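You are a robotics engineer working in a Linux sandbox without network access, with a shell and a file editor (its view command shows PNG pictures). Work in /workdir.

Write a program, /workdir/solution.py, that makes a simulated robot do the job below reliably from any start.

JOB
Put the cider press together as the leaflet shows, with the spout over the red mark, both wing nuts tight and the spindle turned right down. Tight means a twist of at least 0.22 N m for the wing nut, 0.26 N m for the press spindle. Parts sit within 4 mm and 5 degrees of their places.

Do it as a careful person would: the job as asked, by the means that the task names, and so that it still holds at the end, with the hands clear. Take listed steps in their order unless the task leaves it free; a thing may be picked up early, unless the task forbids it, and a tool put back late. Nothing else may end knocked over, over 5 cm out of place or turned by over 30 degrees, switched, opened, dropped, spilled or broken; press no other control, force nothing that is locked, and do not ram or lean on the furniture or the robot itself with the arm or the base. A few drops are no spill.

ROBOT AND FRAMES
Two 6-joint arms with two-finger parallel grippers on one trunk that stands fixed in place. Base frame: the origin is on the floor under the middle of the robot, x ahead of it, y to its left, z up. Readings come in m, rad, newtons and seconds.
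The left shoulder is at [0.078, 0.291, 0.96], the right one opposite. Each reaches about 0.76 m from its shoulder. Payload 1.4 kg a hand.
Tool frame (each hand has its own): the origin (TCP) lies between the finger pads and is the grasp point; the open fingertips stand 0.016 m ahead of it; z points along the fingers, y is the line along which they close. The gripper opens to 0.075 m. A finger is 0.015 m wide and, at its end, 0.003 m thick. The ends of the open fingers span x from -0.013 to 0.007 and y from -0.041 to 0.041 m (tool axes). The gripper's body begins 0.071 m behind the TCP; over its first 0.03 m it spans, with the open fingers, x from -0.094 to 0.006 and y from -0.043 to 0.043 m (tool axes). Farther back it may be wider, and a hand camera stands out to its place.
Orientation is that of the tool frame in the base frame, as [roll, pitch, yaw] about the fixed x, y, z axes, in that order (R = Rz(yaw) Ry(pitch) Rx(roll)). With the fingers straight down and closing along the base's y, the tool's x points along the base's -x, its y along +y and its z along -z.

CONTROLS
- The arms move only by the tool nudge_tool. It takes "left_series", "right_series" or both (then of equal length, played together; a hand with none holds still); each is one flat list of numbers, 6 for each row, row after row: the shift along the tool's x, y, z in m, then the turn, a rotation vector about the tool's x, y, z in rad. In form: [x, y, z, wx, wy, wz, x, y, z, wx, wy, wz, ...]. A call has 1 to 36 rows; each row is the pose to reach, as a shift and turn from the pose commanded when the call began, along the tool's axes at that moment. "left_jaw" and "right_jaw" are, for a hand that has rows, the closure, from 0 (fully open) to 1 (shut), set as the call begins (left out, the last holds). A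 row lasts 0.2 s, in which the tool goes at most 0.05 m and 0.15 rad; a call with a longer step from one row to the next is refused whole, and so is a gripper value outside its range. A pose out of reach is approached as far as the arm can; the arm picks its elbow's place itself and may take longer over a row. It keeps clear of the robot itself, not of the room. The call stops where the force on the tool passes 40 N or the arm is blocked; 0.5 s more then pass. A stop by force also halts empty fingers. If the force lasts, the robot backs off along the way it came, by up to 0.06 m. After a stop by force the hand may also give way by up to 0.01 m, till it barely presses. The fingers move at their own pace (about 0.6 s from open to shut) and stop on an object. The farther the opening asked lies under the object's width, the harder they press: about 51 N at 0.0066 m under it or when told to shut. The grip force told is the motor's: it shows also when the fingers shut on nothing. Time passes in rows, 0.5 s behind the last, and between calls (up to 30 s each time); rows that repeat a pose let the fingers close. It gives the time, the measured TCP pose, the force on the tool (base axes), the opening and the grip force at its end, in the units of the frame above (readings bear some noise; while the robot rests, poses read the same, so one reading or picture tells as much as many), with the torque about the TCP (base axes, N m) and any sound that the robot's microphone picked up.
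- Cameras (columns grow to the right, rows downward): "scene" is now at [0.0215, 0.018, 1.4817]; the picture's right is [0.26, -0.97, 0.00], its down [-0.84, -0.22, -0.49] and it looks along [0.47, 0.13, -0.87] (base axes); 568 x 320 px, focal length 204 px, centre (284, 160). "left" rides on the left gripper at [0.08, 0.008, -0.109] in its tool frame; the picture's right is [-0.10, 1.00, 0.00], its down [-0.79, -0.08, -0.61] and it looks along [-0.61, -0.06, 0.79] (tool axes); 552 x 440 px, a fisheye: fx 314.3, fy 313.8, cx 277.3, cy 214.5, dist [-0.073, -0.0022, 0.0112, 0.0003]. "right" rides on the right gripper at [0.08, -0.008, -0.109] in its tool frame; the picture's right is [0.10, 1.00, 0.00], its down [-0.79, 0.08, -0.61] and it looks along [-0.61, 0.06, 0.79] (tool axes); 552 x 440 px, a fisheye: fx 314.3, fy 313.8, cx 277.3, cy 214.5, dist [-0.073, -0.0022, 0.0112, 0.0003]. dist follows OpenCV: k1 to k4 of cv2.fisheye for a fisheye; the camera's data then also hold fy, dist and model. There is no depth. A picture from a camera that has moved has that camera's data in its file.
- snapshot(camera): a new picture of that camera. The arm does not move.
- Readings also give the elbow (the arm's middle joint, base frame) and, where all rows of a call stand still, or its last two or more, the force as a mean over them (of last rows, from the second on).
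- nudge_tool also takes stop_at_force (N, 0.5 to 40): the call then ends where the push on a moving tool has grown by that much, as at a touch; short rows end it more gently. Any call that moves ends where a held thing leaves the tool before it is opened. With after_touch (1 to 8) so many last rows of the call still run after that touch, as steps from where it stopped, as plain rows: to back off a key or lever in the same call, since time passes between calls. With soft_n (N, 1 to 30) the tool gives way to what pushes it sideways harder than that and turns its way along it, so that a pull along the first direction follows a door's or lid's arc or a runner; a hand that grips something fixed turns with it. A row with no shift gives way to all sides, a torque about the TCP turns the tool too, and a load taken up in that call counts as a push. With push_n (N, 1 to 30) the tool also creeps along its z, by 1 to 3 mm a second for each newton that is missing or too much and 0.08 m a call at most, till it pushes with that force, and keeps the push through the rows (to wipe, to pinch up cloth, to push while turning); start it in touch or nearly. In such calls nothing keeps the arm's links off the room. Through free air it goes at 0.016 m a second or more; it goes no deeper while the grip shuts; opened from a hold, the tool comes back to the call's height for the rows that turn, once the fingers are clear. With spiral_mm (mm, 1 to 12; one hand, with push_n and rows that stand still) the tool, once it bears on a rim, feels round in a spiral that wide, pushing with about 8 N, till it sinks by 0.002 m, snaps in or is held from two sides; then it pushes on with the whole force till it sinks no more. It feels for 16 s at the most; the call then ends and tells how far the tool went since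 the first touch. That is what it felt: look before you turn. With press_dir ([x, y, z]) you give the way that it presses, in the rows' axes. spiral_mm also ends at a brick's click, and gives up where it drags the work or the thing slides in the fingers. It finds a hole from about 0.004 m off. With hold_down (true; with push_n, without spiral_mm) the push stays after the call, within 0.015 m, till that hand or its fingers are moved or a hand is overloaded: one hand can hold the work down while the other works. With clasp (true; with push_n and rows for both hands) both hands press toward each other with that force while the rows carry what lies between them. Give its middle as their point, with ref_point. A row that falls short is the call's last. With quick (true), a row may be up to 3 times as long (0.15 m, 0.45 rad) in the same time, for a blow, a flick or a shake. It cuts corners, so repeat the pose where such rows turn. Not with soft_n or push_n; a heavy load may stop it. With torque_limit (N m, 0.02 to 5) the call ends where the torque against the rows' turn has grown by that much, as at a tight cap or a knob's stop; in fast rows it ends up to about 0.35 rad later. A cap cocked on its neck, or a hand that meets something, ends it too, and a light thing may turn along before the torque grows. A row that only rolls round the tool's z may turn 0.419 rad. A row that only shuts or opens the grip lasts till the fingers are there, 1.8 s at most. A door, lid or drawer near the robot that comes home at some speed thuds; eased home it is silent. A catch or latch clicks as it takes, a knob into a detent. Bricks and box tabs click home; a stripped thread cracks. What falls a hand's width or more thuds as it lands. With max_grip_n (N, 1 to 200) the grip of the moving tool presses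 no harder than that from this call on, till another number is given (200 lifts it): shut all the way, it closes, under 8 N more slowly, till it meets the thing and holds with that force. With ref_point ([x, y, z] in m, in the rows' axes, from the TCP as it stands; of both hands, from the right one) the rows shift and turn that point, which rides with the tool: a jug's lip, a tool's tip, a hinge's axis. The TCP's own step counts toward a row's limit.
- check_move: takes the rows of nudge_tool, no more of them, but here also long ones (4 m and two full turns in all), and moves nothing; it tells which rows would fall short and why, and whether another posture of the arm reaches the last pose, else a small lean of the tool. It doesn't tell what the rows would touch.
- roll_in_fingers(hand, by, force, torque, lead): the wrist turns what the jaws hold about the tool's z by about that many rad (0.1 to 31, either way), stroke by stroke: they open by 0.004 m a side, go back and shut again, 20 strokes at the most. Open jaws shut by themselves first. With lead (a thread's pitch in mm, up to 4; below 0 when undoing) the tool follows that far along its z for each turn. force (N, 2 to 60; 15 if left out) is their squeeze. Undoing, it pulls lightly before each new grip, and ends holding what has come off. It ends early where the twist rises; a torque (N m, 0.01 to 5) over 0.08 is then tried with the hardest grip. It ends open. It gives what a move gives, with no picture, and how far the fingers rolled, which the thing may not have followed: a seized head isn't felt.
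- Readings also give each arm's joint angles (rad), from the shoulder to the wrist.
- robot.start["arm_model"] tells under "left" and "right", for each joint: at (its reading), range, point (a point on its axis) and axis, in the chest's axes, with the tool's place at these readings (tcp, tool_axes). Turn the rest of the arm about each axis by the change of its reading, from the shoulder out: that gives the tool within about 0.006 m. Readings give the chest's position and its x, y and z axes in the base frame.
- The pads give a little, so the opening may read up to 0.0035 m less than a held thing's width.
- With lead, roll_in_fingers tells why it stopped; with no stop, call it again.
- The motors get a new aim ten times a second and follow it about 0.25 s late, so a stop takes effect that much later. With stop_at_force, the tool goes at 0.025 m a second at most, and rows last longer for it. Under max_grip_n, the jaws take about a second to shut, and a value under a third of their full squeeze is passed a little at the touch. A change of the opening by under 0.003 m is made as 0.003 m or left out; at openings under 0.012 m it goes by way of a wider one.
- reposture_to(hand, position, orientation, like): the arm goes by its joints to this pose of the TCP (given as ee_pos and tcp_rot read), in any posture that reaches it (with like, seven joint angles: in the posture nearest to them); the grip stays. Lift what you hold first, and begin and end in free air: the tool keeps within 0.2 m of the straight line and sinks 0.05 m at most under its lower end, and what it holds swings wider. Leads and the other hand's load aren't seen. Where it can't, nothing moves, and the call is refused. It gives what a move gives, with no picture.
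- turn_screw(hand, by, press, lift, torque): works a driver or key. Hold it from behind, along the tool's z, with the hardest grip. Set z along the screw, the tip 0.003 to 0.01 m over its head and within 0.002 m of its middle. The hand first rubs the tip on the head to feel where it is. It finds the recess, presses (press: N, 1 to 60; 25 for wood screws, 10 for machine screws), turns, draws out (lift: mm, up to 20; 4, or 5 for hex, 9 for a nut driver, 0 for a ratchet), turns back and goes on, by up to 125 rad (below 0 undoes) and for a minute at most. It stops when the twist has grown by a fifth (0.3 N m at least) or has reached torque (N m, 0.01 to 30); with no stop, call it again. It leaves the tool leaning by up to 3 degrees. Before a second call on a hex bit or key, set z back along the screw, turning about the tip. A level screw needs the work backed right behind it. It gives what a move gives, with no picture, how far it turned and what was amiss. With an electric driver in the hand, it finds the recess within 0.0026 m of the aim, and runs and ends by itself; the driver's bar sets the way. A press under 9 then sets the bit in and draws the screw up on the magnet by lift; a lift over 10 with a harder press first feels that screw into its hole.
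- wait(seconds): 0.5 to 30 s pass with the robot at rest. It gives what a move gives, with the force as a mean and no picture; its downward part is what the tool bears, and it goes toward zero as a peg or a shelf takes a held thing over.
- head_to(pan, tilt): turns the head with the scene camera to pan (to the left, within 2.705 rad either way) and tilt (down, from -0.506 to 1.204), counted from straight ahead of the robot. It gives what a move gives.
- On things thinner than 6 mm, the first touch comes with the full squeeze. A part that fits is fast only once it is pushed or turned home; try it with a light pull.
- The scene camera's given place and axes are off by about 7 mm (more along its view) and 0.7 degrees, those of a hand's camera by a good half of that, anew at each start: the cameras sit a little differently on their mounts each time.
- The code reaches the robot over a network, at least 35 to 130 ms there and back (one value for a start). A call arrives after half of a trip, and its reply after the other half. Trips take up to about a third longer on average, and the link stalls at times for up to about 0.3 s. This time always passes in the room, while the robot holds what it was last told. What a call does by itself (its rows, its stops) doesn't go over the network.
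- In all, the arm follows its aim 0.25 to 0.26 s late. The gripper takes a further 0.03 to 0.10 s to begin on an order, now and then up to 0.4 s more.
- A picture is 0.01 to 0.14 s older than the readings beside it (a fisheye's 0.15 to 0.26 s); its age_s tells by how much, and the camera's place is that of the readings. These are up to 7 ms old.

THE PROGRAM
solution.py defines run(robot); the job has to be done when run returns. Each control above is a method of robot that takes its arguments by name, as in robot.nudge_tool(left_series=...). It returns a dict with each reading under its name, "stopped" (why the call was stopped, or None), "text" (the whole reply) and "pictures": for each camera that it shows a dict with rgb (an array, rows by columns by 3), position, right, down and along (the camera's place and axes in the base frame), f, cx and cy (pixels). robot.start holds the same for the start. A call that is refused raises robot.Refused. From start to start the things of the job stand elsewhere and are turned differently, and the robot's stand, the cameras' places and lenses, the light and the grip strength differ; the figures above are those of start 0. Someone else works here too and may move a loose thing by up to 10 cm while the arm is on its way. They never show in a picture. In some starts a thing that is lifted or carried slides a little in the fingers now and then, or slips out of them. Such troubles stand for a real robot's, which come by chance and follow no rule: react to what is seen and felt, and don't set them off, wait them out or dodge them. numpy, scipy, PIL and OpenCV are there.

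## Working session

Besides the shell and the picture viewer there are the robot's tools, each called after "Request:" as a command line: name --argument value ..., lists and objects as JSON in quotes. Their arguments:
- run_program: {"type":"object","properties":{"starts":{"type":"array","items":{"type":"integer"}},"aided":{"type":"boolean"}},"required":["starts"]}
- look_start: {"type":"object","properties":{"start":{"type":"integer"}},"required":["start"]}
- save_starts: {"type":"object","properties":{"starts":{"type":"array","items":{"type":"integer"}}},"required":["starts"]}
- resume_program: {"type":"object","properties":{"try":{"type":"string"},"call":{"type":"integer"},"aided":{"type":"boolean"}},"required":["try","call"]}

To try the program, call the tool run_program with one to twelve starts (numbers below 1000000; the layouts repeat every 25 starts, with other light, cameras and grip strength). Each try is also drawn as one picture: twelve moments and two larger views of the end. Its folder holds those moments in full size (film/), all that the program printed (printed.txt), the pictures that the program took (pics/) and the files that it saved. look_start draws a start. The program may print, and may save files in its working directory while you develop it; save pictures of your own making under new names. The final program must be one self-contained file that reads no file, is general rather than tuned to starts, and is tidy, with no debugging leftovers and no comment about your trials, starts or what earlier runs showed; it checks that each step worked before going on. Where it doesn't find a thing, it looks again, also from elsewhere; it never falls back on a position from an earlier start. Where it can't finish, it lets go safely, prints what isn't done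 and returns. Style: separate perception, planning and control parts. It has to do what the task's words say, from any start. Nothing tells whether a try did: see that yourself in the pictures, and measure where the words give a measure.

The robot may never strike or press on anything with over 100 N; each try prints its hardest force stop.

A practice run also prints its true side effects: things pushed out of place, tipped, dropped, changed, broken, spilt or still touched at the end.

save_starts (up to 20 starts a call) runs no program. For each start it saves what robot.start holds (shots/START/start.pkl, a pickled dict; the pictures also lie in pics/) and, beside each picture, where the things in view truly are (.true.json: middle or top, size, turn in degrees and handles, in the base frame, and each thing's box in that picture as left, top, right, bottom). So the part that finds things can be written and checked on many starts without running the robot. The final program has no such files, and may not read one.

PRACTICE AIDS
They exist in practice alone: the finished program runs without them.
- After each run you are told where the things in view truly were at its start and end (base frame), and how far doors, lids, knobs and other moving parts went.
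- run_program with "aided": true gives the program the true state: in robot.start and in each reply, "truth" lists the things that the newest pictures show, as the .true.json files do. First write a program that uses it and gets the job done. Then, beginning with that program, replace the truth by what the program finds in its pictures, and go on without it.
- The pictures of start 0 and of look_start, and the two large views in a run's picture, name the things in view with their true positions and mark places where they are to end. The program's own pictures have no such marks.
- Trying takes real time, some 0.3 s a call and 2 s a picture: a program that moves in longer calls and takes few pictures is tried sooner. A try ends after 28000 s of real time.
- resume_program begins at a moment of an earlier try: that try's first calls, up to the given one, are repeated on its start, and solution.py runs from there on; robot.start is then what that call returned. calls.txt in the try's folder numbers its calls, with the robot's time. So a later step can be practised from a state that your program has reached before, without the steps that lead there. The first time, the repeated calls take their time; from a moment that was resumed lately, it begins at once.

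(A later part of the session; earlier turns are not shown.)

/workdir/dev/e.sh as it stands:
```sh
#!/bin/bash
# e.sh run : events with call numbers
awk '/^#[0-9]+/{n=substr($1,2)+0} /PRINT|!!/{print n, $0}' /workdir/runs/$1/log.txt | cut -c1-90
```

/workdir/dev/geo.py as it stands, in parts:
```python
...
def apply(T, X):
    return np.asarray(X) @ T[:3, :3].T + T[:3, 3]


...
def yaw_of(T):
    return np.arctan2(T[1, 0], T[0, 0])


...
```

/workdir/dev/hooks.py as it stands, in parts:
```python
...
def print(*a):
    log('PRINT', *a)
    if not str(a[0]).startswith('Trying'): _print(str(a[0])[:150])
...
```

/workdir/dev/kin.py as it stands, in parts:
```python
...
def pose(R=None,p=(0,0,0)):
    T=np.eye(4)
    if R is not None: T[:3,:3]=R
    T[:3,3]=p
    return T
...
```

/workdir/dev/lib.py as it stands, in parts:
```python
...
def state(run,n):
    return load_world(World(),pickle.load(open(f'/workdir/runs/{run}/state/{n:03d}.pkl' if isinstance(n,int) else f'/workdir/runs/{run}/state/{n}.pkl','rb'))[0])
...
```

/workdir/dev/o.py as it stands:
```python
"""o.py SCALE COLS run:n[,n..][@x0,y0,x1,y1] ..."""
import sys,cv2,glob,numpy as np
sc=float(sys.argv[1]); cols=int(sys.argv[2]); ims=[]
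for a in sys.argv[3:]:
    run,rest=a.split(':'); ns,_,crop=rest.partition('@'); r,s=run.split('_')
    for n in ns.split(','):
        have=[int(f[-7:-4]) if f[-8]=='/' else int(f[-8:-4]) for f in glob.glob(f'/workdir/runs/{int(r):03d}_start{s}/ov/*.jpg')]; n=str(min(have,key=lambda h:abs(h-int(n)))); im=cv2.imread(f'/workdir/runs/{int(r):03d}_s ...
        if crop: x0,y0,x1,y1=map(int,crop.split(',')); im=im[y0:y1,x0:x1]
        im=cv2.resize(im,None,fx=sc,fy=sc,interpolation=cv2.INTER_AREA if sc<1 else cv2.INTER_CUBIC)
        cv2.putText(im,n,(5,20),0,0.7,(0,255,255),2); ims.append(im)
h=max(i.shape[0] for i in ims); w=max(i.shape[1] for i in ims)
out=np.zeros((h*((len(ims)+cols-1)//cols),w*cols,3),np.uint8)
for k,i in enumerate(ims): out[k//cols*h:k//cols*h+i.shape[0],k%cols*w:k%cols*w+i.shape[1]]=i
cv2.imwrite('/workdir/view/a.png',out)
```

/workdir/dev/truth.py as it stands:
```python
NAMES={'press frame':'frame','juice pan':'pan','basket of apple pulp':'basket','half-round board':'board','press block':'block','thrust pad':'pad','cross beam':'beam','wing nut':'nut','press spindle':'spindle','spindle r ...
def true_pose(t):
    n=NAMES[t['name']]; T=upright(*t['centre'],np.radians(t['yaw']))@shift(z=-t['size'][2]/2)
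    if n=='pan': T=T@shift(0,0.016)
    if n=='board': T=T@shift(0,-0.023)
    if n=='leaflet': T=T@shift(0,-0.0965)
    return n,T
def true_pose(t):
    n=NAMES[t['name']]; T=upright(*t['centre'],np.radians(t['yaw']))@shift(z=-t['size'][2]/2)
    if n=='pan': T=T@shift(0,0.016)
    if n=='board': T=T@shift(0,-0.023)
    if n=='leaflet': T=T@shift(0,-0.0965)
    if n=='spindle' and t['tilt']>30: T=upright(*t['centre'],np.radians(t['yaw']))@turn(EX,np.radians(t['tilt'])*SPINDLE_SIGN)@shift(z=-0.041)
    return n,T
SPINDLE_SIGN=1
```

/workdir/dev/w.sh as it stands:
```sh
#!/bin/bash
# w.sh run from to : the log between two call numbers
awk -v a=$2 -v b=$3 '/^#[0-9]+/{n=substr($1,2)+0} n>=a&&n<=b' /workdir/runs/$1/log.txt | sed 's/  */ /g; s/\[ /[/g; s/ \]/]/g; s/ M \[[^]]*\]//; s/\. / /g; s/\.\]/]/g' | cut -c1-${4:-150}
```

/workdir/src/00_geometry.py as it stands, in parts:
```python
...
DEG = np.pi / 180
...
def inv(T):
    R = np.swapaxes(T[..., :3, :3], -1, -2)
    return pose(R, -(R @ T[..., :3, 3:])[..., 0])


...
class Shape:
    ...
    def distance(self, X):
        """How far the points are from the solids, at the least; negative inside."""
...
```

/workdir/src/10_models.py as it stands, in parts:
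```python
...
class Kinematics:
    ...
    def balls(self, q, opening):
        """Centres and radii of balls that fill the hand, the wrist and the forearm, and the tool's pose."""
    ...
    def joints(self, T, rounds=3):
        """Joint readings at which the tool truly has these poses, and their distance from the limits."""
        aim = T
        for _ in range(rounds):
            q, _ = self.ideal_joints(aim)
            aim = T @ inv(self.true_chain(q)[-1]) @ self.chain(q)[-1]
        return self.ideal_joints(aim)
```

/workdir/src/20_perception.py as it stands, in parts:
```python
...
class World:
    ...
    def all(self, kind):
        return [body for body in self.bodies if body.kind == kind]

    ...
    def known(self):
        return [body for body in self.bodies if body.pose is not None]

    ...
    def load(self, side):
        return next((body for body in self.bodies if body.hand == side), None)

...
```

View /workdir/view/a.png

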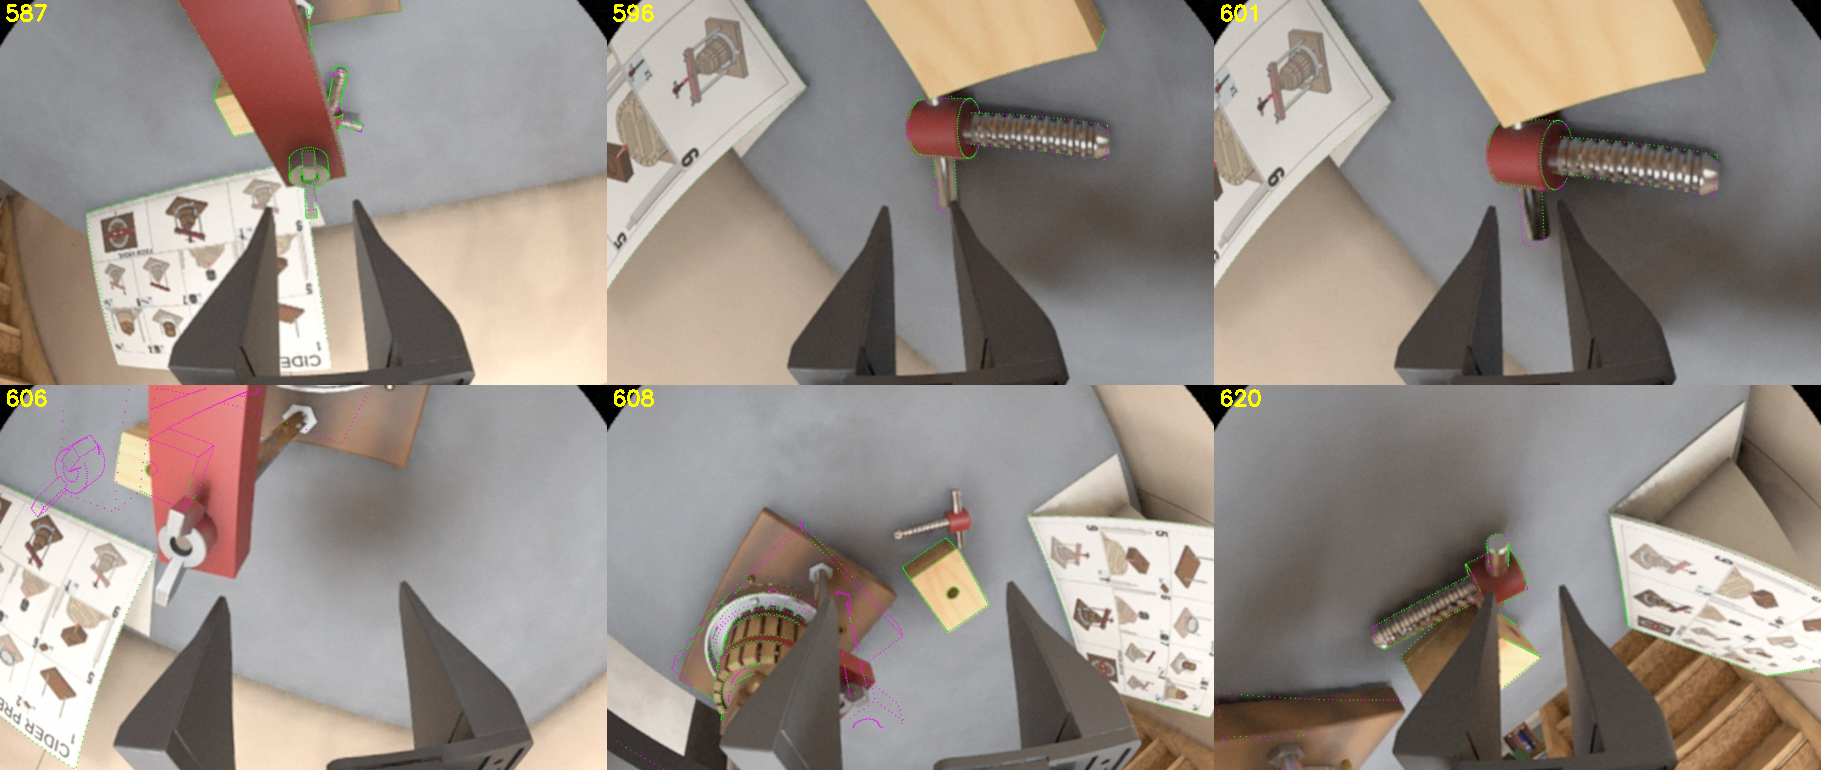

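```bash
cd /workdir && ls runs/030_start155/pics | grep -E '^(596|601|606)'; cat > dev/u1.py <<'E'
exec(open('/workdir/dev/lib.py').read())
for n in (587,596,601,606):
    W=state('030_start155',n); arm=W.arms['left']
    c,r,tool=arm.balls(W.joints['left'],W.openings['left'])
    out=[]
    for b in W.known():
        if b.fitted:
            d=b.shape.distance(apply(inv(b.pose),c))-r
            out.append((round(d.min()*1e3),b.kind,d.argmin(),len(r)))
    print(n,W.joints['left'],tool[:3,3],sorted(out)[:3])
    print('  frame',W['frame'].pose[:3,3],yaw_of(W['frame'].pose)/DEG,[b.pose[:3,3] for b in W.all('nut')])
    print('  balls',c[-7:].round(3).tolist())
E
python dev/u1.py
```

```text
587 [0.464 0.567 1.096 0.982 1.644 0.202] [0.497 0.068 0.983] [(12, 'nut', np.int64(0), 69), (24, 'frame', np.int64(2), 69), (27, 'beam', np.int64(3), 69)]
  frame [0.399 0.073 0.74 ] -4.2349166344897125 [array([0.299, 0.081, 0.941]), array([0.501, 0.065, 0.941])]
  balls [[0.44, 0.091, 1.218], [0.491, 0.064, 1.212], [0.518, 0.05, 1.177], [0.241, 0.194, 1.239], [0.294, 0.166, 1.233], [0.347, 0.139, 1.228], [0.4, 0.111, 1.222]]
596 [0.247 1.096 1.051 0.292 1.516 1.23 ] [0.664 0.073 0.797] [(19, 'beam', np.int64(61), 69), (30, 'nut', np.int64(68), 69), (34, 'frame', np.int64(61), 69)]
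  frame [0.4   0.073 0.74 ] -4.197335924977572 [array([0.299, 0.081, 0.941]), array([0.501, 0.066, 0.941])]
  balls [[0.551, 0.153, 0.996], [0.607, 0.138, 1.002], [0.642, 0.128, 0.974], [0.369, 0.201, 1.119], [0.418, 0.188, 1.087], [0.466, 0.175, 1.054], [0.515, 0.162, 1.021]]
601 [0.247 1.142 1.071 0.209 1.509 1.226] [0.664 0.07  0.771] [(25, 'beam', np.int64(57), 69), (30, 'nut', np.int64(68), 69), (35, 'frame', np.int64(61), 69)]
  frame [0.4   0.073 0.74 ] -4.176580701540343 [array([0.3  , 0.081, 0.941]), array([0.501, 0.066, 0.941])]
  balls [[0.55, 0.151, 0.969], [0.606, 0.136, 0.975], [0.641, 0.127, 0.948], [0.377, 0.198, 1.105], [0.423, 0.186, 1.068], [0.469, 0.173, 1.032], [0.516, 0.161, 0.996]]
606 [0.141 0.851 0.783 1.219 1.445 0.573] [0.546 0.164 0.939] [(40, 'beam', np.int64(32), 69), (57, 'nut', np.int64(61), 69), (75, 'frame', np.int64(20), 69)]
  frame [0.4   0.073 0.74 ] -4.169891370740241 [array([0.3  , 0.081, 0.941]), array([0.501, 0.066, 0.941])]
  balls [[0.537, 0.207, 1.176], [0.591, 0.199, 1.158], [0.613, 0.195, 1.118], [0.315, 0.242, 1.192], [0.374, 0.233, 1.188], [0.433, 0.224, 1.184], [0.492, 0.214, 1.179]]
```

View /workdir/runs/030_start155/film.png

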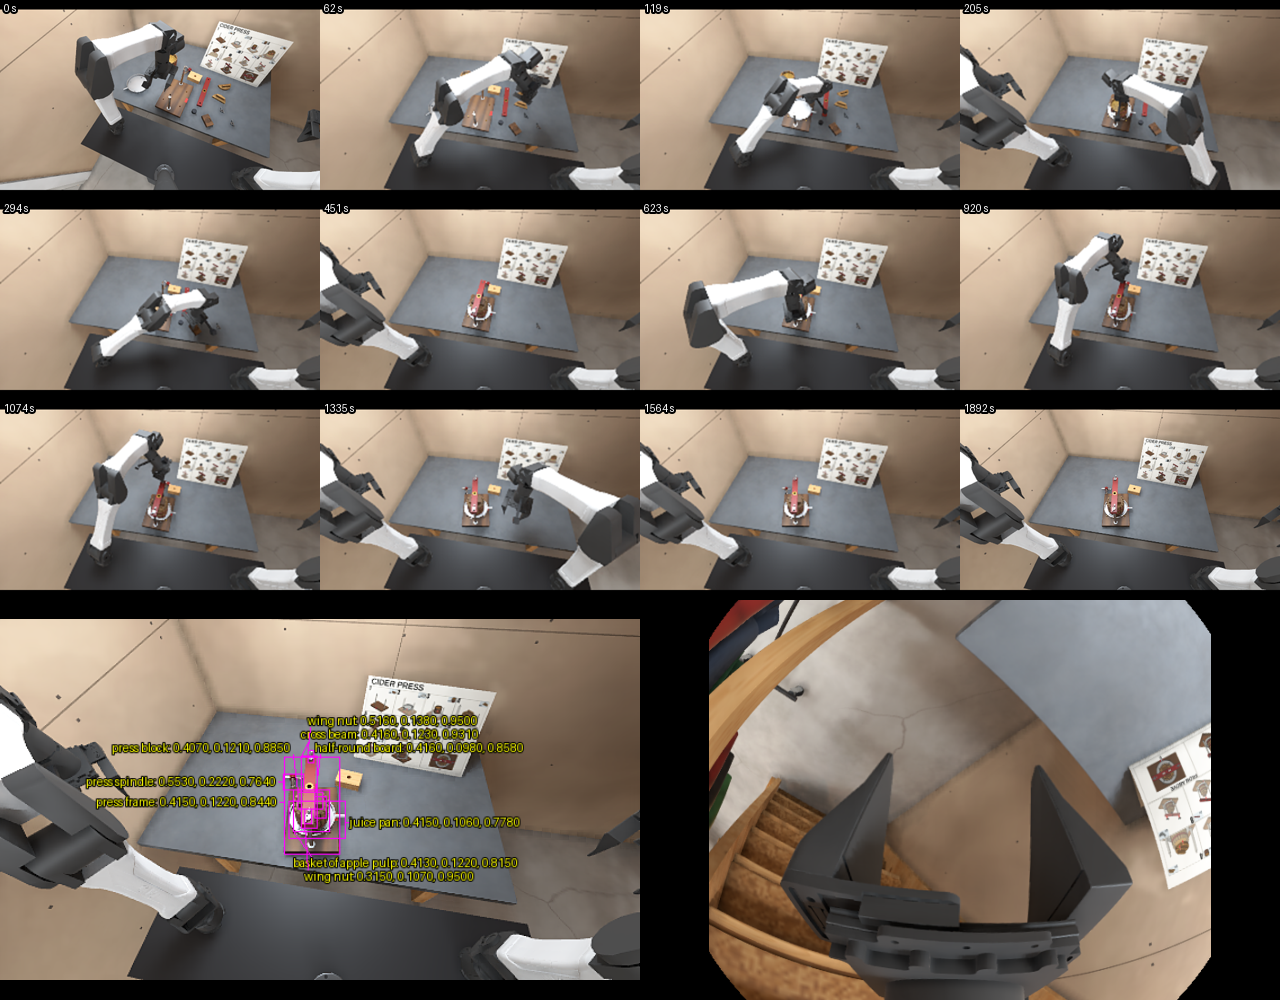

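```bash
cd /workdir && python dev/o.py 0.55 3 30_155:624,631,634,636,638,640
```

```text
(no output)
```

View /workdir/view/a.png

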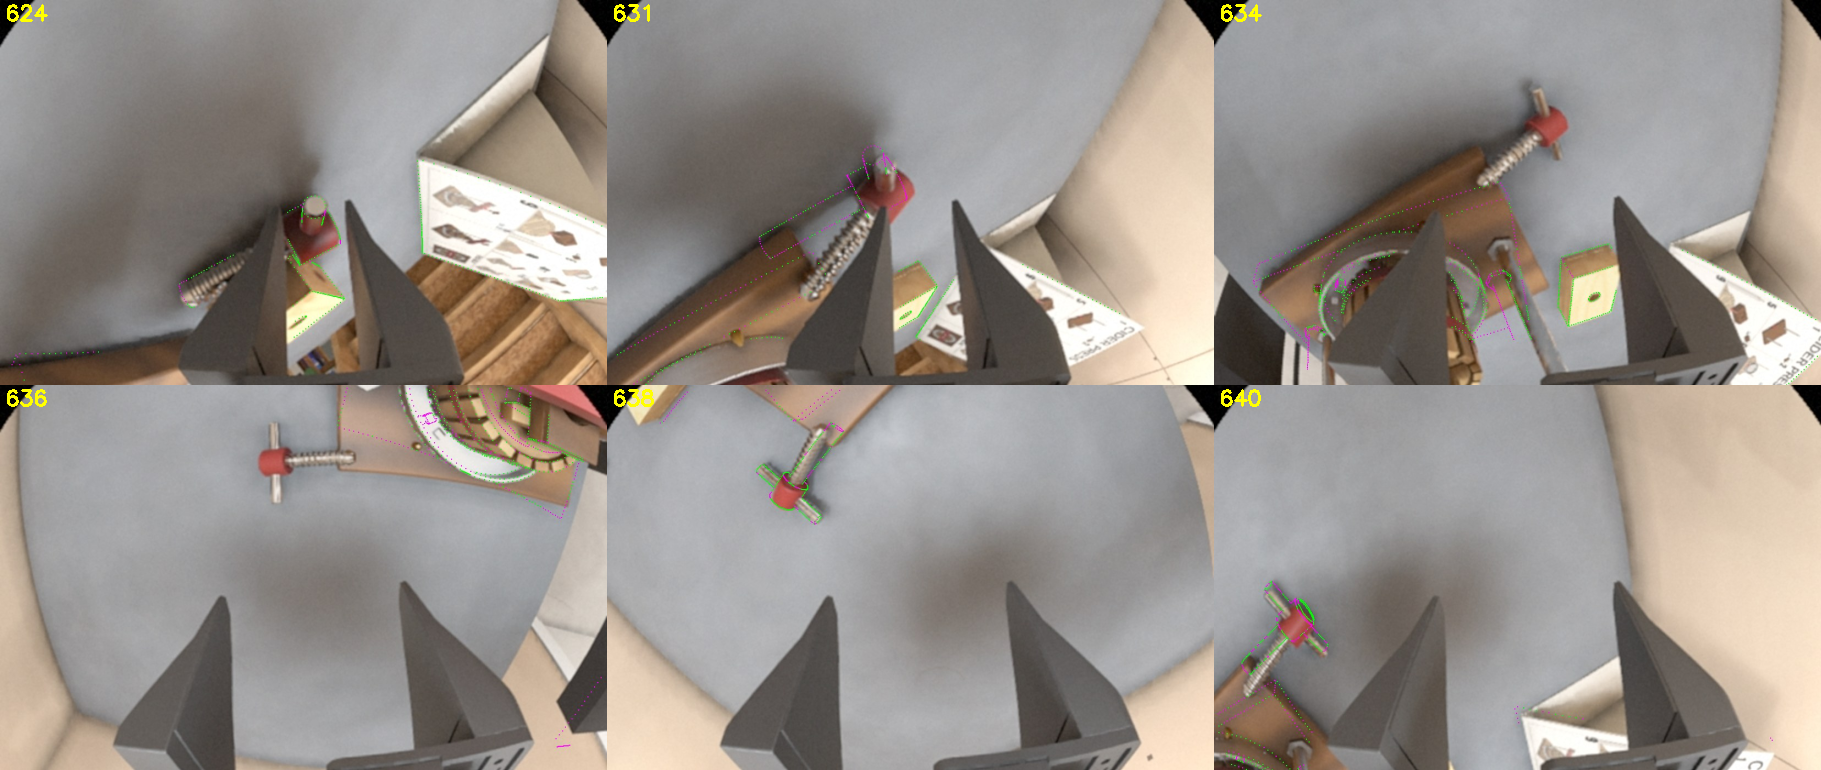

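```bash
cd /workdir && ./dev/w.sh 030_start172 64 82 170; python dev/o.py 0.5 4 30_172:70,74,78,80,82,84,86,88
```

```text
#64 140s l n1 [0 0 0] [0 0 0] {'jaw': 0.75} F [-1 0 0] w 19.2 
#65 142s l n6 [-0.3 0.2 -40.2] [-0.3 -0.1 0] F [-1 -1 -2] w 19.2 
 see#66 fra0.66 lea0.83 pan0.59(1.6mm,0.2) bas0.61 res0.87 blo0.83 spi0.48 0.9s
> let_go pan [0.4 1.6 26.4] yaw 0 tilt 0.1 TRUE [0 2 26] yaw 0 tilt 0 
== saved fit2 call 66
> keep_at pan done at 142s real 211 cpu 41 
> transfer basket l w7 lean 30 final True 
#67 146s l n11 [75.3 50.8 -45.4] [-16.1 -21.3 -50.2] {'jaw': 0.69} F [9 -1 0] w 23.2 
 see#68 fra0.74 lea0.83 pan0.45 bas0.58 bea0.77 res0.83 boa0.77 boa0.69 spi0.38 nut0.50 nut0.53 0.7s
#69 148s l n4 [-2.7 -0.3 20.5] [0.3 -0.7 -0.2] F [-9 1 0] w 23.2 
#70 150s l n5 [0.2 0 22.7] [0 -0.1 0] F [-8 1 0] w 23.2 
 see#71 fra0.72 lea0.80 pan0.55 bas0.58 bea0.74 res0.81 boa0.70 boa0.70 spi0.40 0.6s
#72 152s l n2 [-0.9 -1.8 1.4] [0.1 -0.1 0.1] F [-8 0 0] w 23.2 
#73 153s l n1 [0 0 0] [0 0 0] {'jaw': 1.0} F [-8 1 -1] w 9.0 
#74 154s l n6 [-15.3 0.2 -26] [-0.7 -0.3 -0.5] F [1 0 -8] w 9.2 
 see#75 fra0.79 lea0.80 pan0.55 bas*0.61(3.4mm,1.9) bea0.76 res0.83 boa0.73 boa0.70 spi0.37 0.5s
#76 159s l n15 [58.5 -194.4 -56.9] [4.5 -0.7 10.8] F [2 0 0] w 0.0 stopped in row 7 (left hand): the held thing left the tool; 
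PRINT Trying again: the basket slipped out of the fingers.
#77 160s l n1 [0 0 0] [0 0 0] {'jaw': 0.69} F [-4 0 -2] w 23.0 
#78 162s l n6 [0.4 -1 -40] [0.1 0 0.1] F [3 -2 -1] w 23.0 
#79 165s l n13 [-31.7 39.1 24.2] [-13 2.5 -69.5] {'jaw': 0.0} F [-8 1 -3] w 75.0 
 see#80 fra0.57 lea0.82 pan0.92 bea0.92 res0.88 boa0.79 spi0.45 0.1s
> search #80 left FLP.BRBBBSPNN [45 20 104] (2s)
#81 173s l n22 [-49.6 18.6 20.6] [-2.4 7.7 131.1] {'jaw': 0.0} F [2 1 0] w 75.0 
 see#82 fra0.53 lea0.68 pan0.52 bea0.86 res0.86 boa0.89 spi0.38 0.1s
> search #82 left FLP.BRBBBSPNN [62 31 106] (3s)
```

View /workdir/view/a.png

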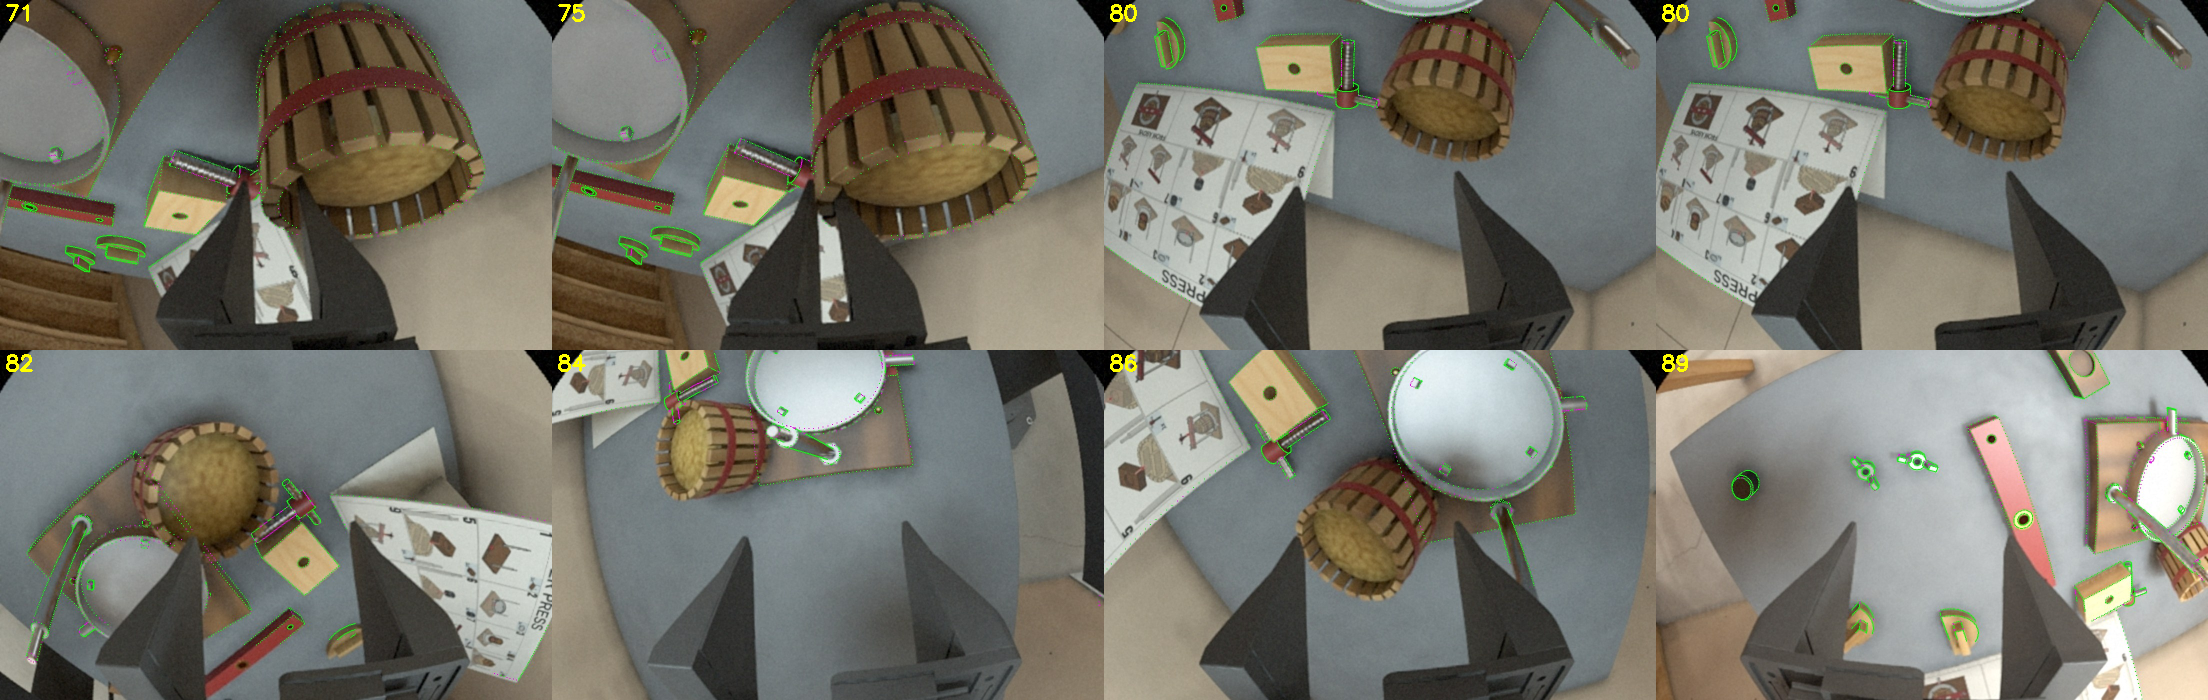

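```bash
cd /workdir && ./dev/e.sh 030_start161 | head -20; ./dev/w.sh 030_start161 828 872 170; grep -n "haul" runs/030_start161/log.txt | cut -c1-150
```

```text
115 !! haul: the fingers didn't get the spindle
115 PRINT Trying again: the fingers didn't get the spindle.
175 !! haul: the fingers didn't get the spindle
175 PRINT Trying again: the fingers didn't get the spindle.
191 !! haul: the fingers didn't get the spindle
191 PRINT Trying again: the fingers didn't get the spindle.
319 PRINT Trying again: the pad slipped out of the fingers.
622 PRINT Trying again: the nut isn't where it should be.
838 !! haul: the fingers didn't get the spindle
838 PRINT Trying again: the fingers didn't get the spindle.
869 PRINT Trying again: the spindle slipped out of the fingers.
926 !! survey: not found: spindle
926 PRINT Trying again: not found: spindle.
979 !! survey: not found: spindle
979 PRINT Trying again: not found: spindle.
1033 !! survey: not found: spindle
1033 PRINT Trying again: not found: spindle.
1033 !! keep_at: the spindle didn't get into its place
1033 PRINT Giving up: the spindle didn't get into its place. Not done: spindle.
#828 1607s l n26 [135.6 -5.9 -47.4] [-4.1 -1 -15.9] F [-2 0 5] w 12.8 
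#829 1608s l n2 [2.7 1 -0.8] [0.3 0.6 0.3] F [-2 0 3] w 12.8 
#830 1609s l n1 [0 0 0] [0 0 0] {'jaw': 0.6} F [-1 -1 2] w 30.9 
#831 1611s l n5 [-9.6 -1.6 -28.3] [0.2 0.1 -0] F [1 0 -3] w 30.9 
 see#832 fra0.43 lea0.95 pan0.54 bas0.53 res0.67 spi0.53 0.6s
> haul spindle [-182.8 -111 6.7] yaw -163 tilt 85.5 TRUE [-182 -113 7] yaw -164 tilt 84 
> transfer spindle NONE 
> haul spindle l w14 lean 6 c1.0 drag [-101.3 -28.3 0] 43.8 (4s)
#833 1617s l n6 [-3.1 -1.4 5.1] [-6.1 20.4 1.4] {'jaw': 0.59} F [-7 0 2] w 30.9 
 see#834 fra0.47 pan0.56 bas0.51 res0.64 spi0.40 1.1s
#835 1620s l n4 [3.8 -0.8 17] [-0.4 0.7 0.4] F [-4 1 2] w 30.9 
#836 1621s l n4 [-2.4 -0.4 14.9] [-0 -0.4 -0.1] F [-5 0 4] w 30.9 
 see#837 fra0.47 pan0.53 bas0.59 res0.71 spi0.43 1.2s
#838 1623s l n1 [0 0 0] [0 0 0] {'jaw': 1.0} F [3 0 5] w 21.2 
!! haul: the fingers didn't get the spindle
PRINT Trying again: the fingers didn't get the spindle.
#839 1624s l n1 [0 0 0] [0 0 0] {'jaw': 0.59} F [0 0 1] w 31.3 
#840 1626s l n6 [-3.4 -1.9 -40.3] [-0 0.1 0.1] F [1 0 -2] w 31.3 
> hemmed yes 
#841 1629s l n9 [9.4 1.7 -265.6] [3.5 -19.3 14.9] F [2 -1 -1] w 31.3 
#842 1631s l n8 [114.5 -39.6 108.3] [-15.3 9.7 30.6] {'jaw': 0.0} F [4 -3 0] w 74.5 
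 see#843 fra0.54 pan0.56 bas0.48 0.4s
> search #843 left FLPBBRBBBsPNN [27 27 103] (2s)
#844 1637s l n15 [-96.9 125.9 22.8] [30.6 3.9 -79.1] {'jaw': 0.0} F [-7 -2 -2] w 74.5 
 see#845 fra0.66 lea0.96 pan0.57 bas0.58 bea0.47 res0.74 spi0.58 nut0.42 0.2s
> search #845 left FLPBBRBBBSPNN [42 28 106] 
== saved survey845 call 845
> survey done at 1637s real 1909 cpu 254 
> transfer spindle NONE 
> haul spindle l w14 lean 32 c1.1 hop [-92.7 -148.9 0] -60.0 (4s)
#846 1644s l n10 [61.2 85.9 133.1] [-0.6 -27.8 41.9] {'jaw': 0.58} F [4 1 -3] w 31.9 
 see#847 fra0.50 pan0.55 bas0.61 res0.63 boa0.71 boa0.58 blo0.68 spi0.50(1.3mm,1.9) 0.4s
#848 1646s l n3 [6.6 1.9 12.2] [-0 -0.4 0.6] F [-1 0 2] w 31.9 
#849 1647s l n5 [11 0.9 12.7] [-0.1 0.2 -0.1] F [-1 0 3] w 31.9 
 see#850 fra0.46 pan0.60 bas0.54 res0.49 boa0.51 blo0.84 spi0.59 0.3s
#851 1649s l n2 [-0.5 1.3 -0.7] [-0.2 0.1 -0.1] F [0 0 1] w 31.9 
#852 1650s l n1 [0 0 0] [0 0 0] {'jaw': 1.0} F [2 -1 0] w 12.6 
#853 1658s l n36 [97.9 -143.5 -67.7] [34.3 2.5 49.2] F [0 1 1] w 12.6 
#854 1658s l n2 [3 0.1 4] [0 0 -0] F [-8 4 16] w 12.6 
#855 1659s l n2 [4.4 -1.3 -2.1] [-0 1.3 -0.6] F [1 3 9] w 12.6 
#856 1660s l n1 [0 0 0] [0 0 0] {'jaw': 0.58} F [1 1 3] w 31.5 
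#857 1662s l n5 [-16.6 -1.8 -25.1] [0 0 0.1] F [0 0 -3] w 31.5 
 see#858 fra0.45 pan0.47 bas0.63 res0.66 spi0.52(4.3mm,7.4) 1.5s
> haul spindle [-73.9 -189.6 7] yaw 131 tilt 83.8 TRUE [-76 -188 7] yaw 131 tilt 84 
> transfer spindle r w14 lean 16 final True 
#859 1668s l n18 [135.7 145.1 -426.8] [-43.8 14.2 -92.9] {'jaw': 0.0} F [0 -1 -2] w 75.0 
#860 1676s r n31 [492.9 488.1 135.5] [44 0.1 173] {'jaw': 0.6} F [2 2 2] w 30.0 
 see#861 fra0.83 pan0.51 bas0.54 spi0.56(1.0mm,0.3) 0.4s
#862 1678s r n4 [0.3 -0 24.6] [-0.4 0.2 0] F [-1 -2 2] w 30.0 
#863 1680s r n5 [0.4 -0.4 21.3] [0 0.1 0.1] F [-4 -9 2] w 30.0 
 see#864 fra0.80 pan0.45 spi0.50 0.3s
#865 1681s r n2 [-1.8 0.8 -0.4] [0 0.1 0.2] F [7 7 2] w 30.0 
#866 1682s r n1 [0 0 0] [0 0 0] {'jaw': 1.0} F [-5 -10 1] w 12.8 
#867 1684s r n6 [-7.9 1.1 -28.4] [-0.1 0 -0] F [-1 -1 -3] w 12.8 
 see#868 fra0.80 pan0.49 spi*0.62(2.4mm,0.8) 0.4s
#869 1687s r n21 [74.3 -76.5 -245.3] [18.5 81.4 -26.5] F [2 2 0] w 0.0 stopped in row 5 (right hand): the held thing left the tool; ['heard: thud']
PRINT Trying again: the spindle slipped out of the fingers.
#870 1688s r n1 [0 0 0] [0 0 0] {'jaw': 0.6} F [-3 -6 0] w 30.0 ['heard: thud']
#871 1689s r n4 [-1.3 -1.8 -13.3] [0.3 -0.1 -0.2] F [-3 -5 1] w 30.0 
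> hemmed yes 
#872 1693s r n14 [-45.3 -27.4 -228.2] [28.8 -22.4 69.3] F [-4 -9 -4] w 30.0 
51:> haul spindle l w9 lean 37 c2.8 hop [-15.3  97.5   0. ] -14.2 (3s)
66:> haul spindle [-113.2  135.     7.1] yaw 174 tilt 84.2 TRUE [-112  133    7] yaw 173 tilt 84 
130:> haul spindle l w14 lean 34 c1.0 drag [-36.7  11.3   0. ] -3.9 (2s)
140:!! haul: the fingers didn't get the spindle
155:> haul spindle l w14 lean 33 c1.2 hop [-33.2  -2.4   0. ] -6.6 (2s)
168:> haul spindle [-120.6  105.     7.1] yaw 158 tilt 84.7 TRUE [-121  103    7] yaw 157 tilt 84 
208:> haul spindle l w14 lean 29 c1.0 hop [-55.2  86.7   0. ] -45.6 (3s)
218:!! haul: the fingers didn't get the spindle
232:> haul spindle l w14 lean 29 c0.9 drag [-36.6 126.6   0. ] -48.5 (3s)
242:!! haul: the fingers didn't get the spindle
256:> haul spindle l w9 lean 28 c2.6 hop [-62.8 110.1   0. ] 24.5 (3s)
271:> haul spindle [-202.    29.7    7. ] yaw -180 tilt 84.2 TRUE [-204   31    7] yaw 179 tilt 84 
1077:> haul spindle l w14 lean 15 c1.0 hop [-142.9   -3.3    0. ] 16.8 (3s)
1091:> haul spindle [-182.8 -111.     6.7] yaw -163 tilt 85.5 TRUE [-182 -113    7] yaw -164 tilt 84 
1093:> haul spindle l w14 lean 6 c1.0 drag [-101.3  -28.3    0. ] 43.8 (4s)
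1100:!! haul: the fingers didn't get the spindle
1115:> haul spindle l w14 lean 32 c1.1 hop [ -92.7 -148.9    0. ] -60.0 (4s)
1129:> haul spindle [ -73.9 -189.6    7. ] yaw 131 tilt 83.8 TRUE [ -76 -188    7] yaw 131 tilt 84 
```

```bash
cd /workdir && python dev/o.py 0.5 4 30_161:11,113,173,189,837,864,868,874; grep -B1 "didn't get" runs/030_start161/log.txt | grep '^#' | cut -c1-110; cat > dev/u1.py <<'E'
exec(open('/workdir/dev/lib.py').read())
W=state('030_start161',864); print(W['spindle'].pose[:3,3], apply(W['spindle'].pose,W['spindle'].shape.middle), W['frame'].pose[:3,3])
g=pickle.load(open('runs/030_start161/state/survey845.pkl','rb'))[2]; print(g)
E
python dev/u1.py
```

```text
#115 255s l n1 [0. 0. 0.] [0. 0. 0.] {'jaw': 1.0} F [-11   2   0] M [0.03, -0.09, -0.01] w 24.8   
#175 352s l n1 [0. 0. 0.] [0. 0. 0.] {'jaw': 1.0} F [-10   2   2] M [-0.07, 0.0, -0.02] w 24.8   
#191 384s l n1 [0. 0. 0.] [0. 0. 0.] {'jaw': 1.0} F [-7  1  0] M [0.03, -0.08, -0.01] w 24.8   
#838 1623s l n1 [0. 0. 0.] [0. 0. 0.] {'jaw': 1.0} F [3 0 5] M [0.09, -0.08, 0.0] w 21.2   
[0.302 0.183 0.747] [0.329 0.151 0.751] [0.488 0.099 0.74 ]
[[ 0.294  0.054]
 [ 0.295 -0.041]
 [ 0.331 -0.278]
 [ 0.332 -0.281]
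 [ 0.332 -0.282]
 [ 0.333 -0.283]
 [ 0.334 -0.285]
 [ 0.336 -0.287]
 [ 0.339 -0.289]
 [ 0.34  -0.29 ]
 [ 0.497 -0.347]
 [ 0.505 -0.35 ]
 [ 0.743 -0.404]
 [ 0.744 -0.404]
 [ 0.882 -0.403]
 [ 0.884 -0.343]
 [ 0.883 -0.02 ]
 [ 0.877  0.017]
 [ 0.613  0.369]
 [ 0.605  0.377]
 [ 0.603  0.379]
 [ 0.6    0.382]
 [ 0.596  0.384]
 [ 0.412  0.5  ]
 [ 0.403  0.505]
 [ 0.389  0.509]
 [ 0.379  0.51 ]
 [ 0.364  0.51 ]
 [ 0.354  0.508]
 [ 0.336  0.501]
 [ 0.336  0.501]
 [ 0.323  0.493]
 [ 0.313  0.482]
 [ 0.307  0.474]
 [ 0.301  0.46 ]
 [ 0.298  0.451]
 [ 0.296  0.436]]
```

View /workdir/view/a.png

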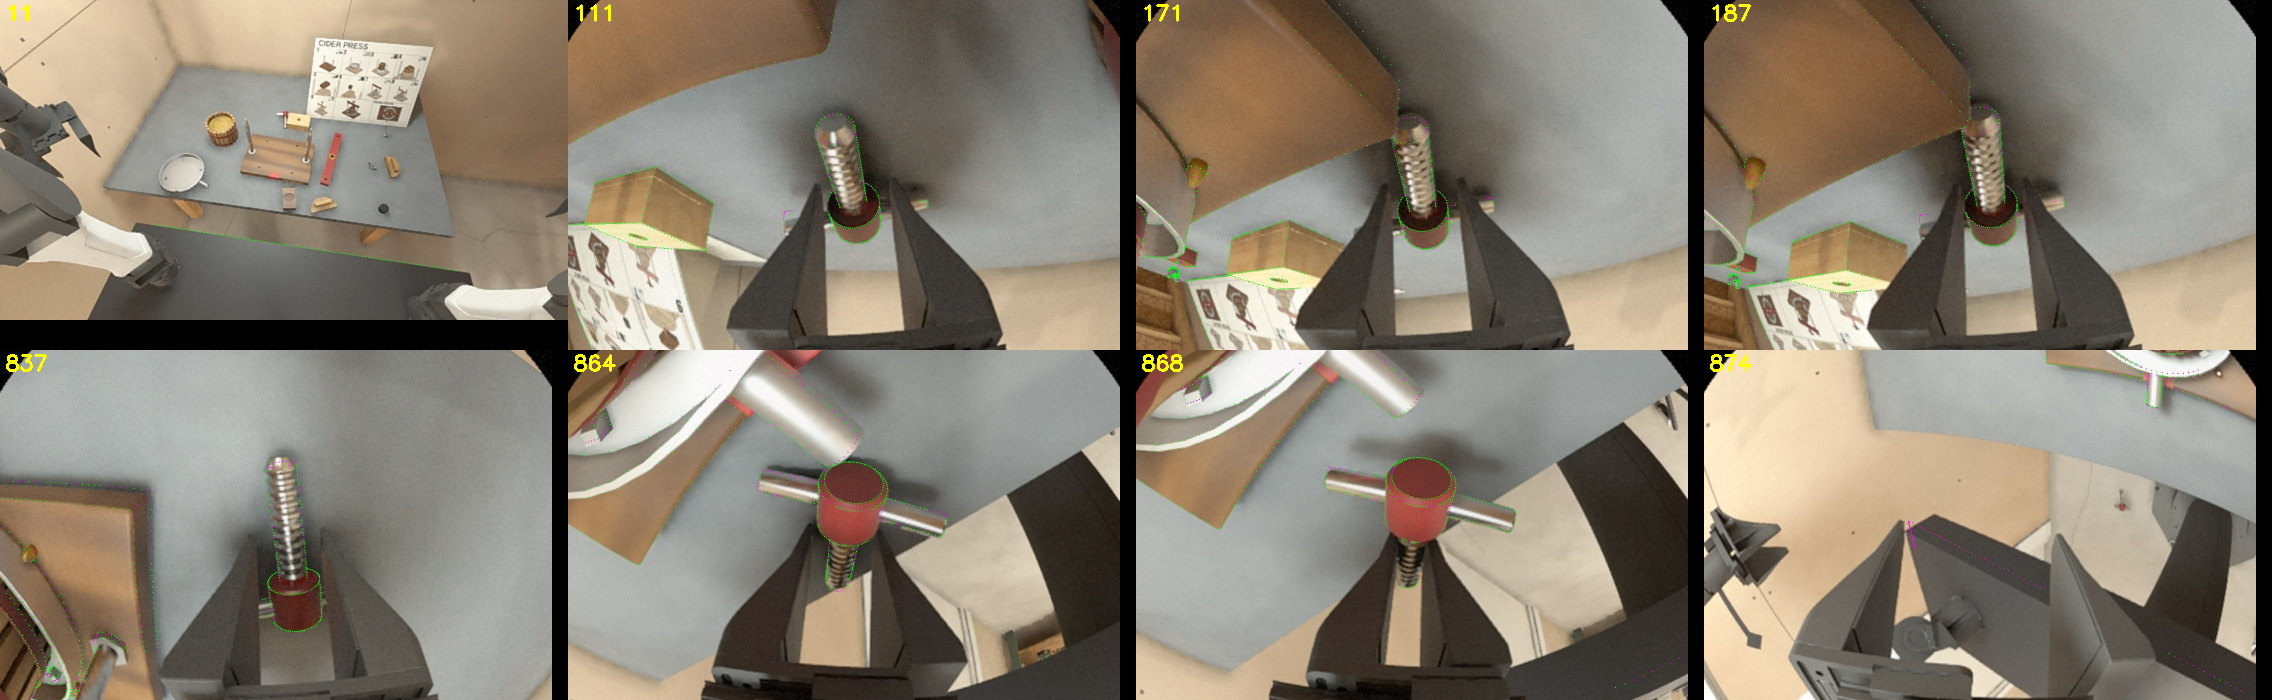

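```bash
cd /workdir
sed -n 1,227p src/00_geometry.py
```

```text
import contextlib
import functools
import itertools
from collections import namedtuple

import cv2
import numpy as np
from scipy.spatial import ConvexHull, cKDTree
from scipy.spatial.transform import Rotation

TABLE = 0.74
EX, EY, EZ = np.eye(3)
DEG = np.pi / 180


class Trouble(Exception):
    """A step didn't work out. The things named with it are no longer where they were thought to be."""

    def __init__(self, what, *lost, tries=1):
        super().__init__(what)
        self.lost, self.tries = lost, tries     # a grave trouble counts as several tries


# ======================================================================== geometry
# Poses are 4 x 4 matrices; all helpers also take stacks of them.

def pose(R=np.eye(3), p=(0, 0, 0)):
    R, p = np.asarray(R), np.asarray(p)
    T = np.zeros(np.broadcast_shapes(R.shape[:-2], p.shape[:-1]) + (4, 4))
    T[..., :3, :3], T[..., :3, 3], T[..., 3, 3] = R, p, 1
    return T


def shift(x=0.0, y=0.0, z=0.0):
    return pose(p=np.stack(np.broadcast_arrays(x, y, z), -1))


def rotation(vector):
    vector = np.array(vector, float)
    return Rotation.from_rotvec(vector.reshape(-1, 3)).as_matrix().reshape(vector.shape + (3,))


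def turn(axis, angle):
    return pose(rotation(np.multiply.outer(angle, axis)))


def upright(x, y, z, yaw):
    return shift(x, y, z) @ turn(EZ, yaw)


def inv(T):
    R = np.swapaxes(T[..., :3, :3], -1, -2)
    return pose(R, -(R @ T[..., :3, 3:])[..., 0])


def from_twist(v):
    v = np.asarray(v, float)
    return pose(rotation(v[..., 3:]), v[..., :3])


def to_twist(T):
    w = Rotation.from_matrix(T[..., :3, :3].reshape(-1, 3, 3)).as_rotvec()
    return np.concatenate([T[..., :3, 3], w.reshape(T.shape[:-2] + (3,))], -1)


def adjoint(T):
    R = T[:3, :3]
    return np.block([[R, np.cross(T[:3, 3], R.T).T], [np.zeros((3, 3)), R]])


def apply(T, X):
    moved = np.asarray(X) @ np.swapaxes(T[..., :3, :3], -1, -2)
    return moved + (T[:3, 3] if T.ndim == 2 else T[..., None, :3, 3])


def norm(v):
    return np.sqrt((np.asarray(v) ** 2).sum(-1))


def unit(v):
    return v / (norm(v)[..., None] + 1e-12)


def wrap(angle, period=2 * np.pi):
    return (angle + period / 2) % period - period / 2


def yaw_of(T):
    return np.arctan2(T[..., 1, 0], T[..., 0, 0])


def tilt_of(T):
    return np.arccos(np.clip(T[..., 2, 2], -1, 1))


def tipped(T):
    return tilt_of(T) > 0.5


def between(A, B, share):
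    """Poses on the straight way from A to B."""
    return A @ from_twist(np.multiply.outer(share, to_twist(inv(A) @ B)))


def gap(A, B):
    """The distance and the angle between two poses."""
    twist = to_twist(inv(A) @ B)
    return norm(twist[..., :3]), norm(twist[..., 3:])


def matrix_root(covariance):
    values, vectors = np.linalg.eigh(covariance)
    return vectors * np.sqrt(np.maximum(values, 0))


class Shape:
    """A rigid model: edges to match in pictures, and solids that hide things and stand in the way."""

    def __init__(self, spacing):
        self.spacing = spacing
        self.samples = np.zeros((0, 4, 3))      # point, tangent and the normals of the two faces
        self.hulls, self.cylinders = [], []

    def _add(self, *columns):
        self.samples = np.vstack([self.samples, np.stack(np.broadcast_arrays(*columns), 1)])

    def _steps(self, length):
        count = max(2, int(round(length / self.spacing)))
        return (np.arange(count) + 0.5) / count

    def line(self, a, b, n1, n2=None):
        a, b = np.asarray(a, float), np.asarray(b, float)
        self._add(a + self._steps(norm(b - a))[:, None] * (b - a), unit(b - a), n1, n1 if n2 is None else n2)

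    def circle(self, radius, z, up=1, out=0, at=np.eye(4), span=(0, 2 * np.pi)):
        """An edge between a face that looks up (1) or down (-1) and one that looks out (1) or in (-1); 0 for none."""
        a = span[0] + self._steps(max(radius * (span[1] - span[0]), 10 * self.spacing)) * (span[1] - span[0])
        radial = np.stack([np.cos(a), np.sin(a), 0 * a], 1)
        n1, n2 = (up * EZ if up else out * radial), (out * radial if out else up * EZ)
        R = at[:3, :3].T
        self._add(apply(at, radius * radial + z * EZ), np.cross(EZ, radial) @ R, n1 @ R, n2 @ R)

    def hull(self, points, edges=True):
        hull = ConvexHull(points)
        self.hulls.append(np.unique(hull.equations.round(7), axis=0))
        normals = hull.equations[:, :3]
        for i, neighbours in enumerate(hull.neighbors if edges else []):
            for corner, j in enumerate(neighbours):
                if j > i and normals[i] @ normals[j] < 0.95:
                    self.line(*hull.points[np.delete(hull.simplices[i], corner)], normals[i], normals[j])

    def prism(self, polygon, z0, z1, at=np.eye(4), edges=True):
        self.hull(apply(at, [(x, y, z) for x, y in polygon for z in (z0, z1)]), edges)

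    def box(self, length, width, z0, z1, at=np.eye(4), edges=True):
        self.prism([(i * length / 2, j * width / 2) for i in (-1, 1) for j in (-1, 1)], z0, z1, at, edges)

    def cylinder(self, radius, z0, z1, at=np.eye(4), bore=0.0, ends=(True, True), outline=True):
        self.cylinders.append((at, inv(at), radius, z0, z1, bore, outline))
        for z, up, shown in zip((z0, z1), (-1, 1), ends):
            if shown:
                self.circle(radius, z, up, 1, at)
            if shown and bore:
                self.circle(bore, z, up, 0, at)

    def edges(self, eye):
        """Points and tangents of the edges that face the eye."""
        X, tangent, n1, n2 = self.samples.transpose(1, 0, 2)
        view = unit(eye - X)
        facing = np.maximum((view * n1).sum(1), (view * n2).sum(1)) > 0.05
        points, tangents = [X[facing]], [tangent[facing]]
        for at, back, radius, z0, z1, _, outline in self.cylinders:
            e = apply(back, eye)
            if outline and norm(e[:2]) > 1.2 * radius:
                z = z0 + self._steps(z1 - z0) * (z1 - z0)
                for a in np.arctan2(e[1], e[0]) + np.array([-1, 1]) * np.arccos(radius / norm(e[:2])):
                    points.append(apply(at, radius * np.array([np.cos(a), np.sin(a), 0]) + z[:, None] * EZ))
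                    tangents.append(np.tile(at[:3, 2], (len(z), 1)))
        return np.vstack(points), np.vstack(tangents)

    def hides(self, eye, X, grow=-0.0003):
        """Which of the points lie behind or inside a solid, with the solids grown by that much."""
        hidden = np.zeros(len(X), bool)
        with np.errstate(divide="ignore", invalid="ignore"):
            for planes in self.hulls:
                rate = (X - eye) @ planes[:, :3].T
                t = (grow - planes[:, :3] @ eye - planes[:, 3]) / rate
                enter, leave = np.where(rate < 0, t, 0).max(1), np.where(rate >= 0, t, 1).min(1)
                hidden |= (enter < leave) & (enter < 1)
            for at, back, radius, z0, z1, bore, _ in self.cylinders:
                e, d = apply(back, eye), (X - eye) @ at[:3, :3]
                a, b, c = (d[:, :2] ** 2).sum(1), d[:, :2] @ e[:2], e[:2] @ e[:2]
                ta, tb = (z0 - grow - e[2]) / d[:, 2], (z1 + grow - e[2]) / d[:, 2]
                root = np.sqrt(b * b - a * (c - (radius + grow) ** 2))
                enter = np.maximum(np.maximum(np.minimum(ta, tb), (-b - root) / a), 0)
                leave = np.minimum(np.minimum(np.maximum(ta, tb), (-b + root) / a), 1)
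                hit = enter < leave
                if bore:
                    hit &= np.maximum(*(a * t * t + 2 * b * t + c for t in (enter, leave))) > (bore - grow) ** 2
                hidden |= hit
        return hidden

    def distance(self, X):
        """How far the points are from the solids, at the least; negative inside."""
        least = np.full(len(X), np.inf)
        for planes in self.hulls:
            least = np.minimum(least, (planes[:, :3] @ X.T + planes[:, 3:]).max(0))
        for _, back, radius, z0, z1, bore, _ in self.cylinders:
            P = apply(back, X)
            side, end = np.maximum(r - radius, bore - r if bore else -1), np.maximum(P[:, 2] - z1, z0 - P[:, 2])
            least = np.minimum(least, np.where((side > 0) & (end > 0), np.hypot(side, end), np.maximum(side, end)))
        return least

    def apart(self, T):
        """How far the model's edges get from all its edges when it is moved so; a symmetry counts for nothing."""
        return cKDTree(self.samples[:, 0]).query(apply(T, self.samples[:, 0]))[0].max()

    def finish(self):
        """Notes the model's extent."""
        points = self.samples[:, 0]
        self.middle = (points.min(0) + points.max(0)) / 2
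        self.radius = norm(points - self.middle).max() + 0.002
        sparse = points[np.unique((points / (self.radius / 8)).round(), axis=0, return_index=True)[1]]
        self.bulk = np.vstack([sparse, self.middle + (sparse[::3] - self.middle) * [0.5, 0.5, 1]])
        self.marks = points[[f(points[:, axis]) for axis in range(3) for f in (np.argmin, np.argmax)]]
        return self
```

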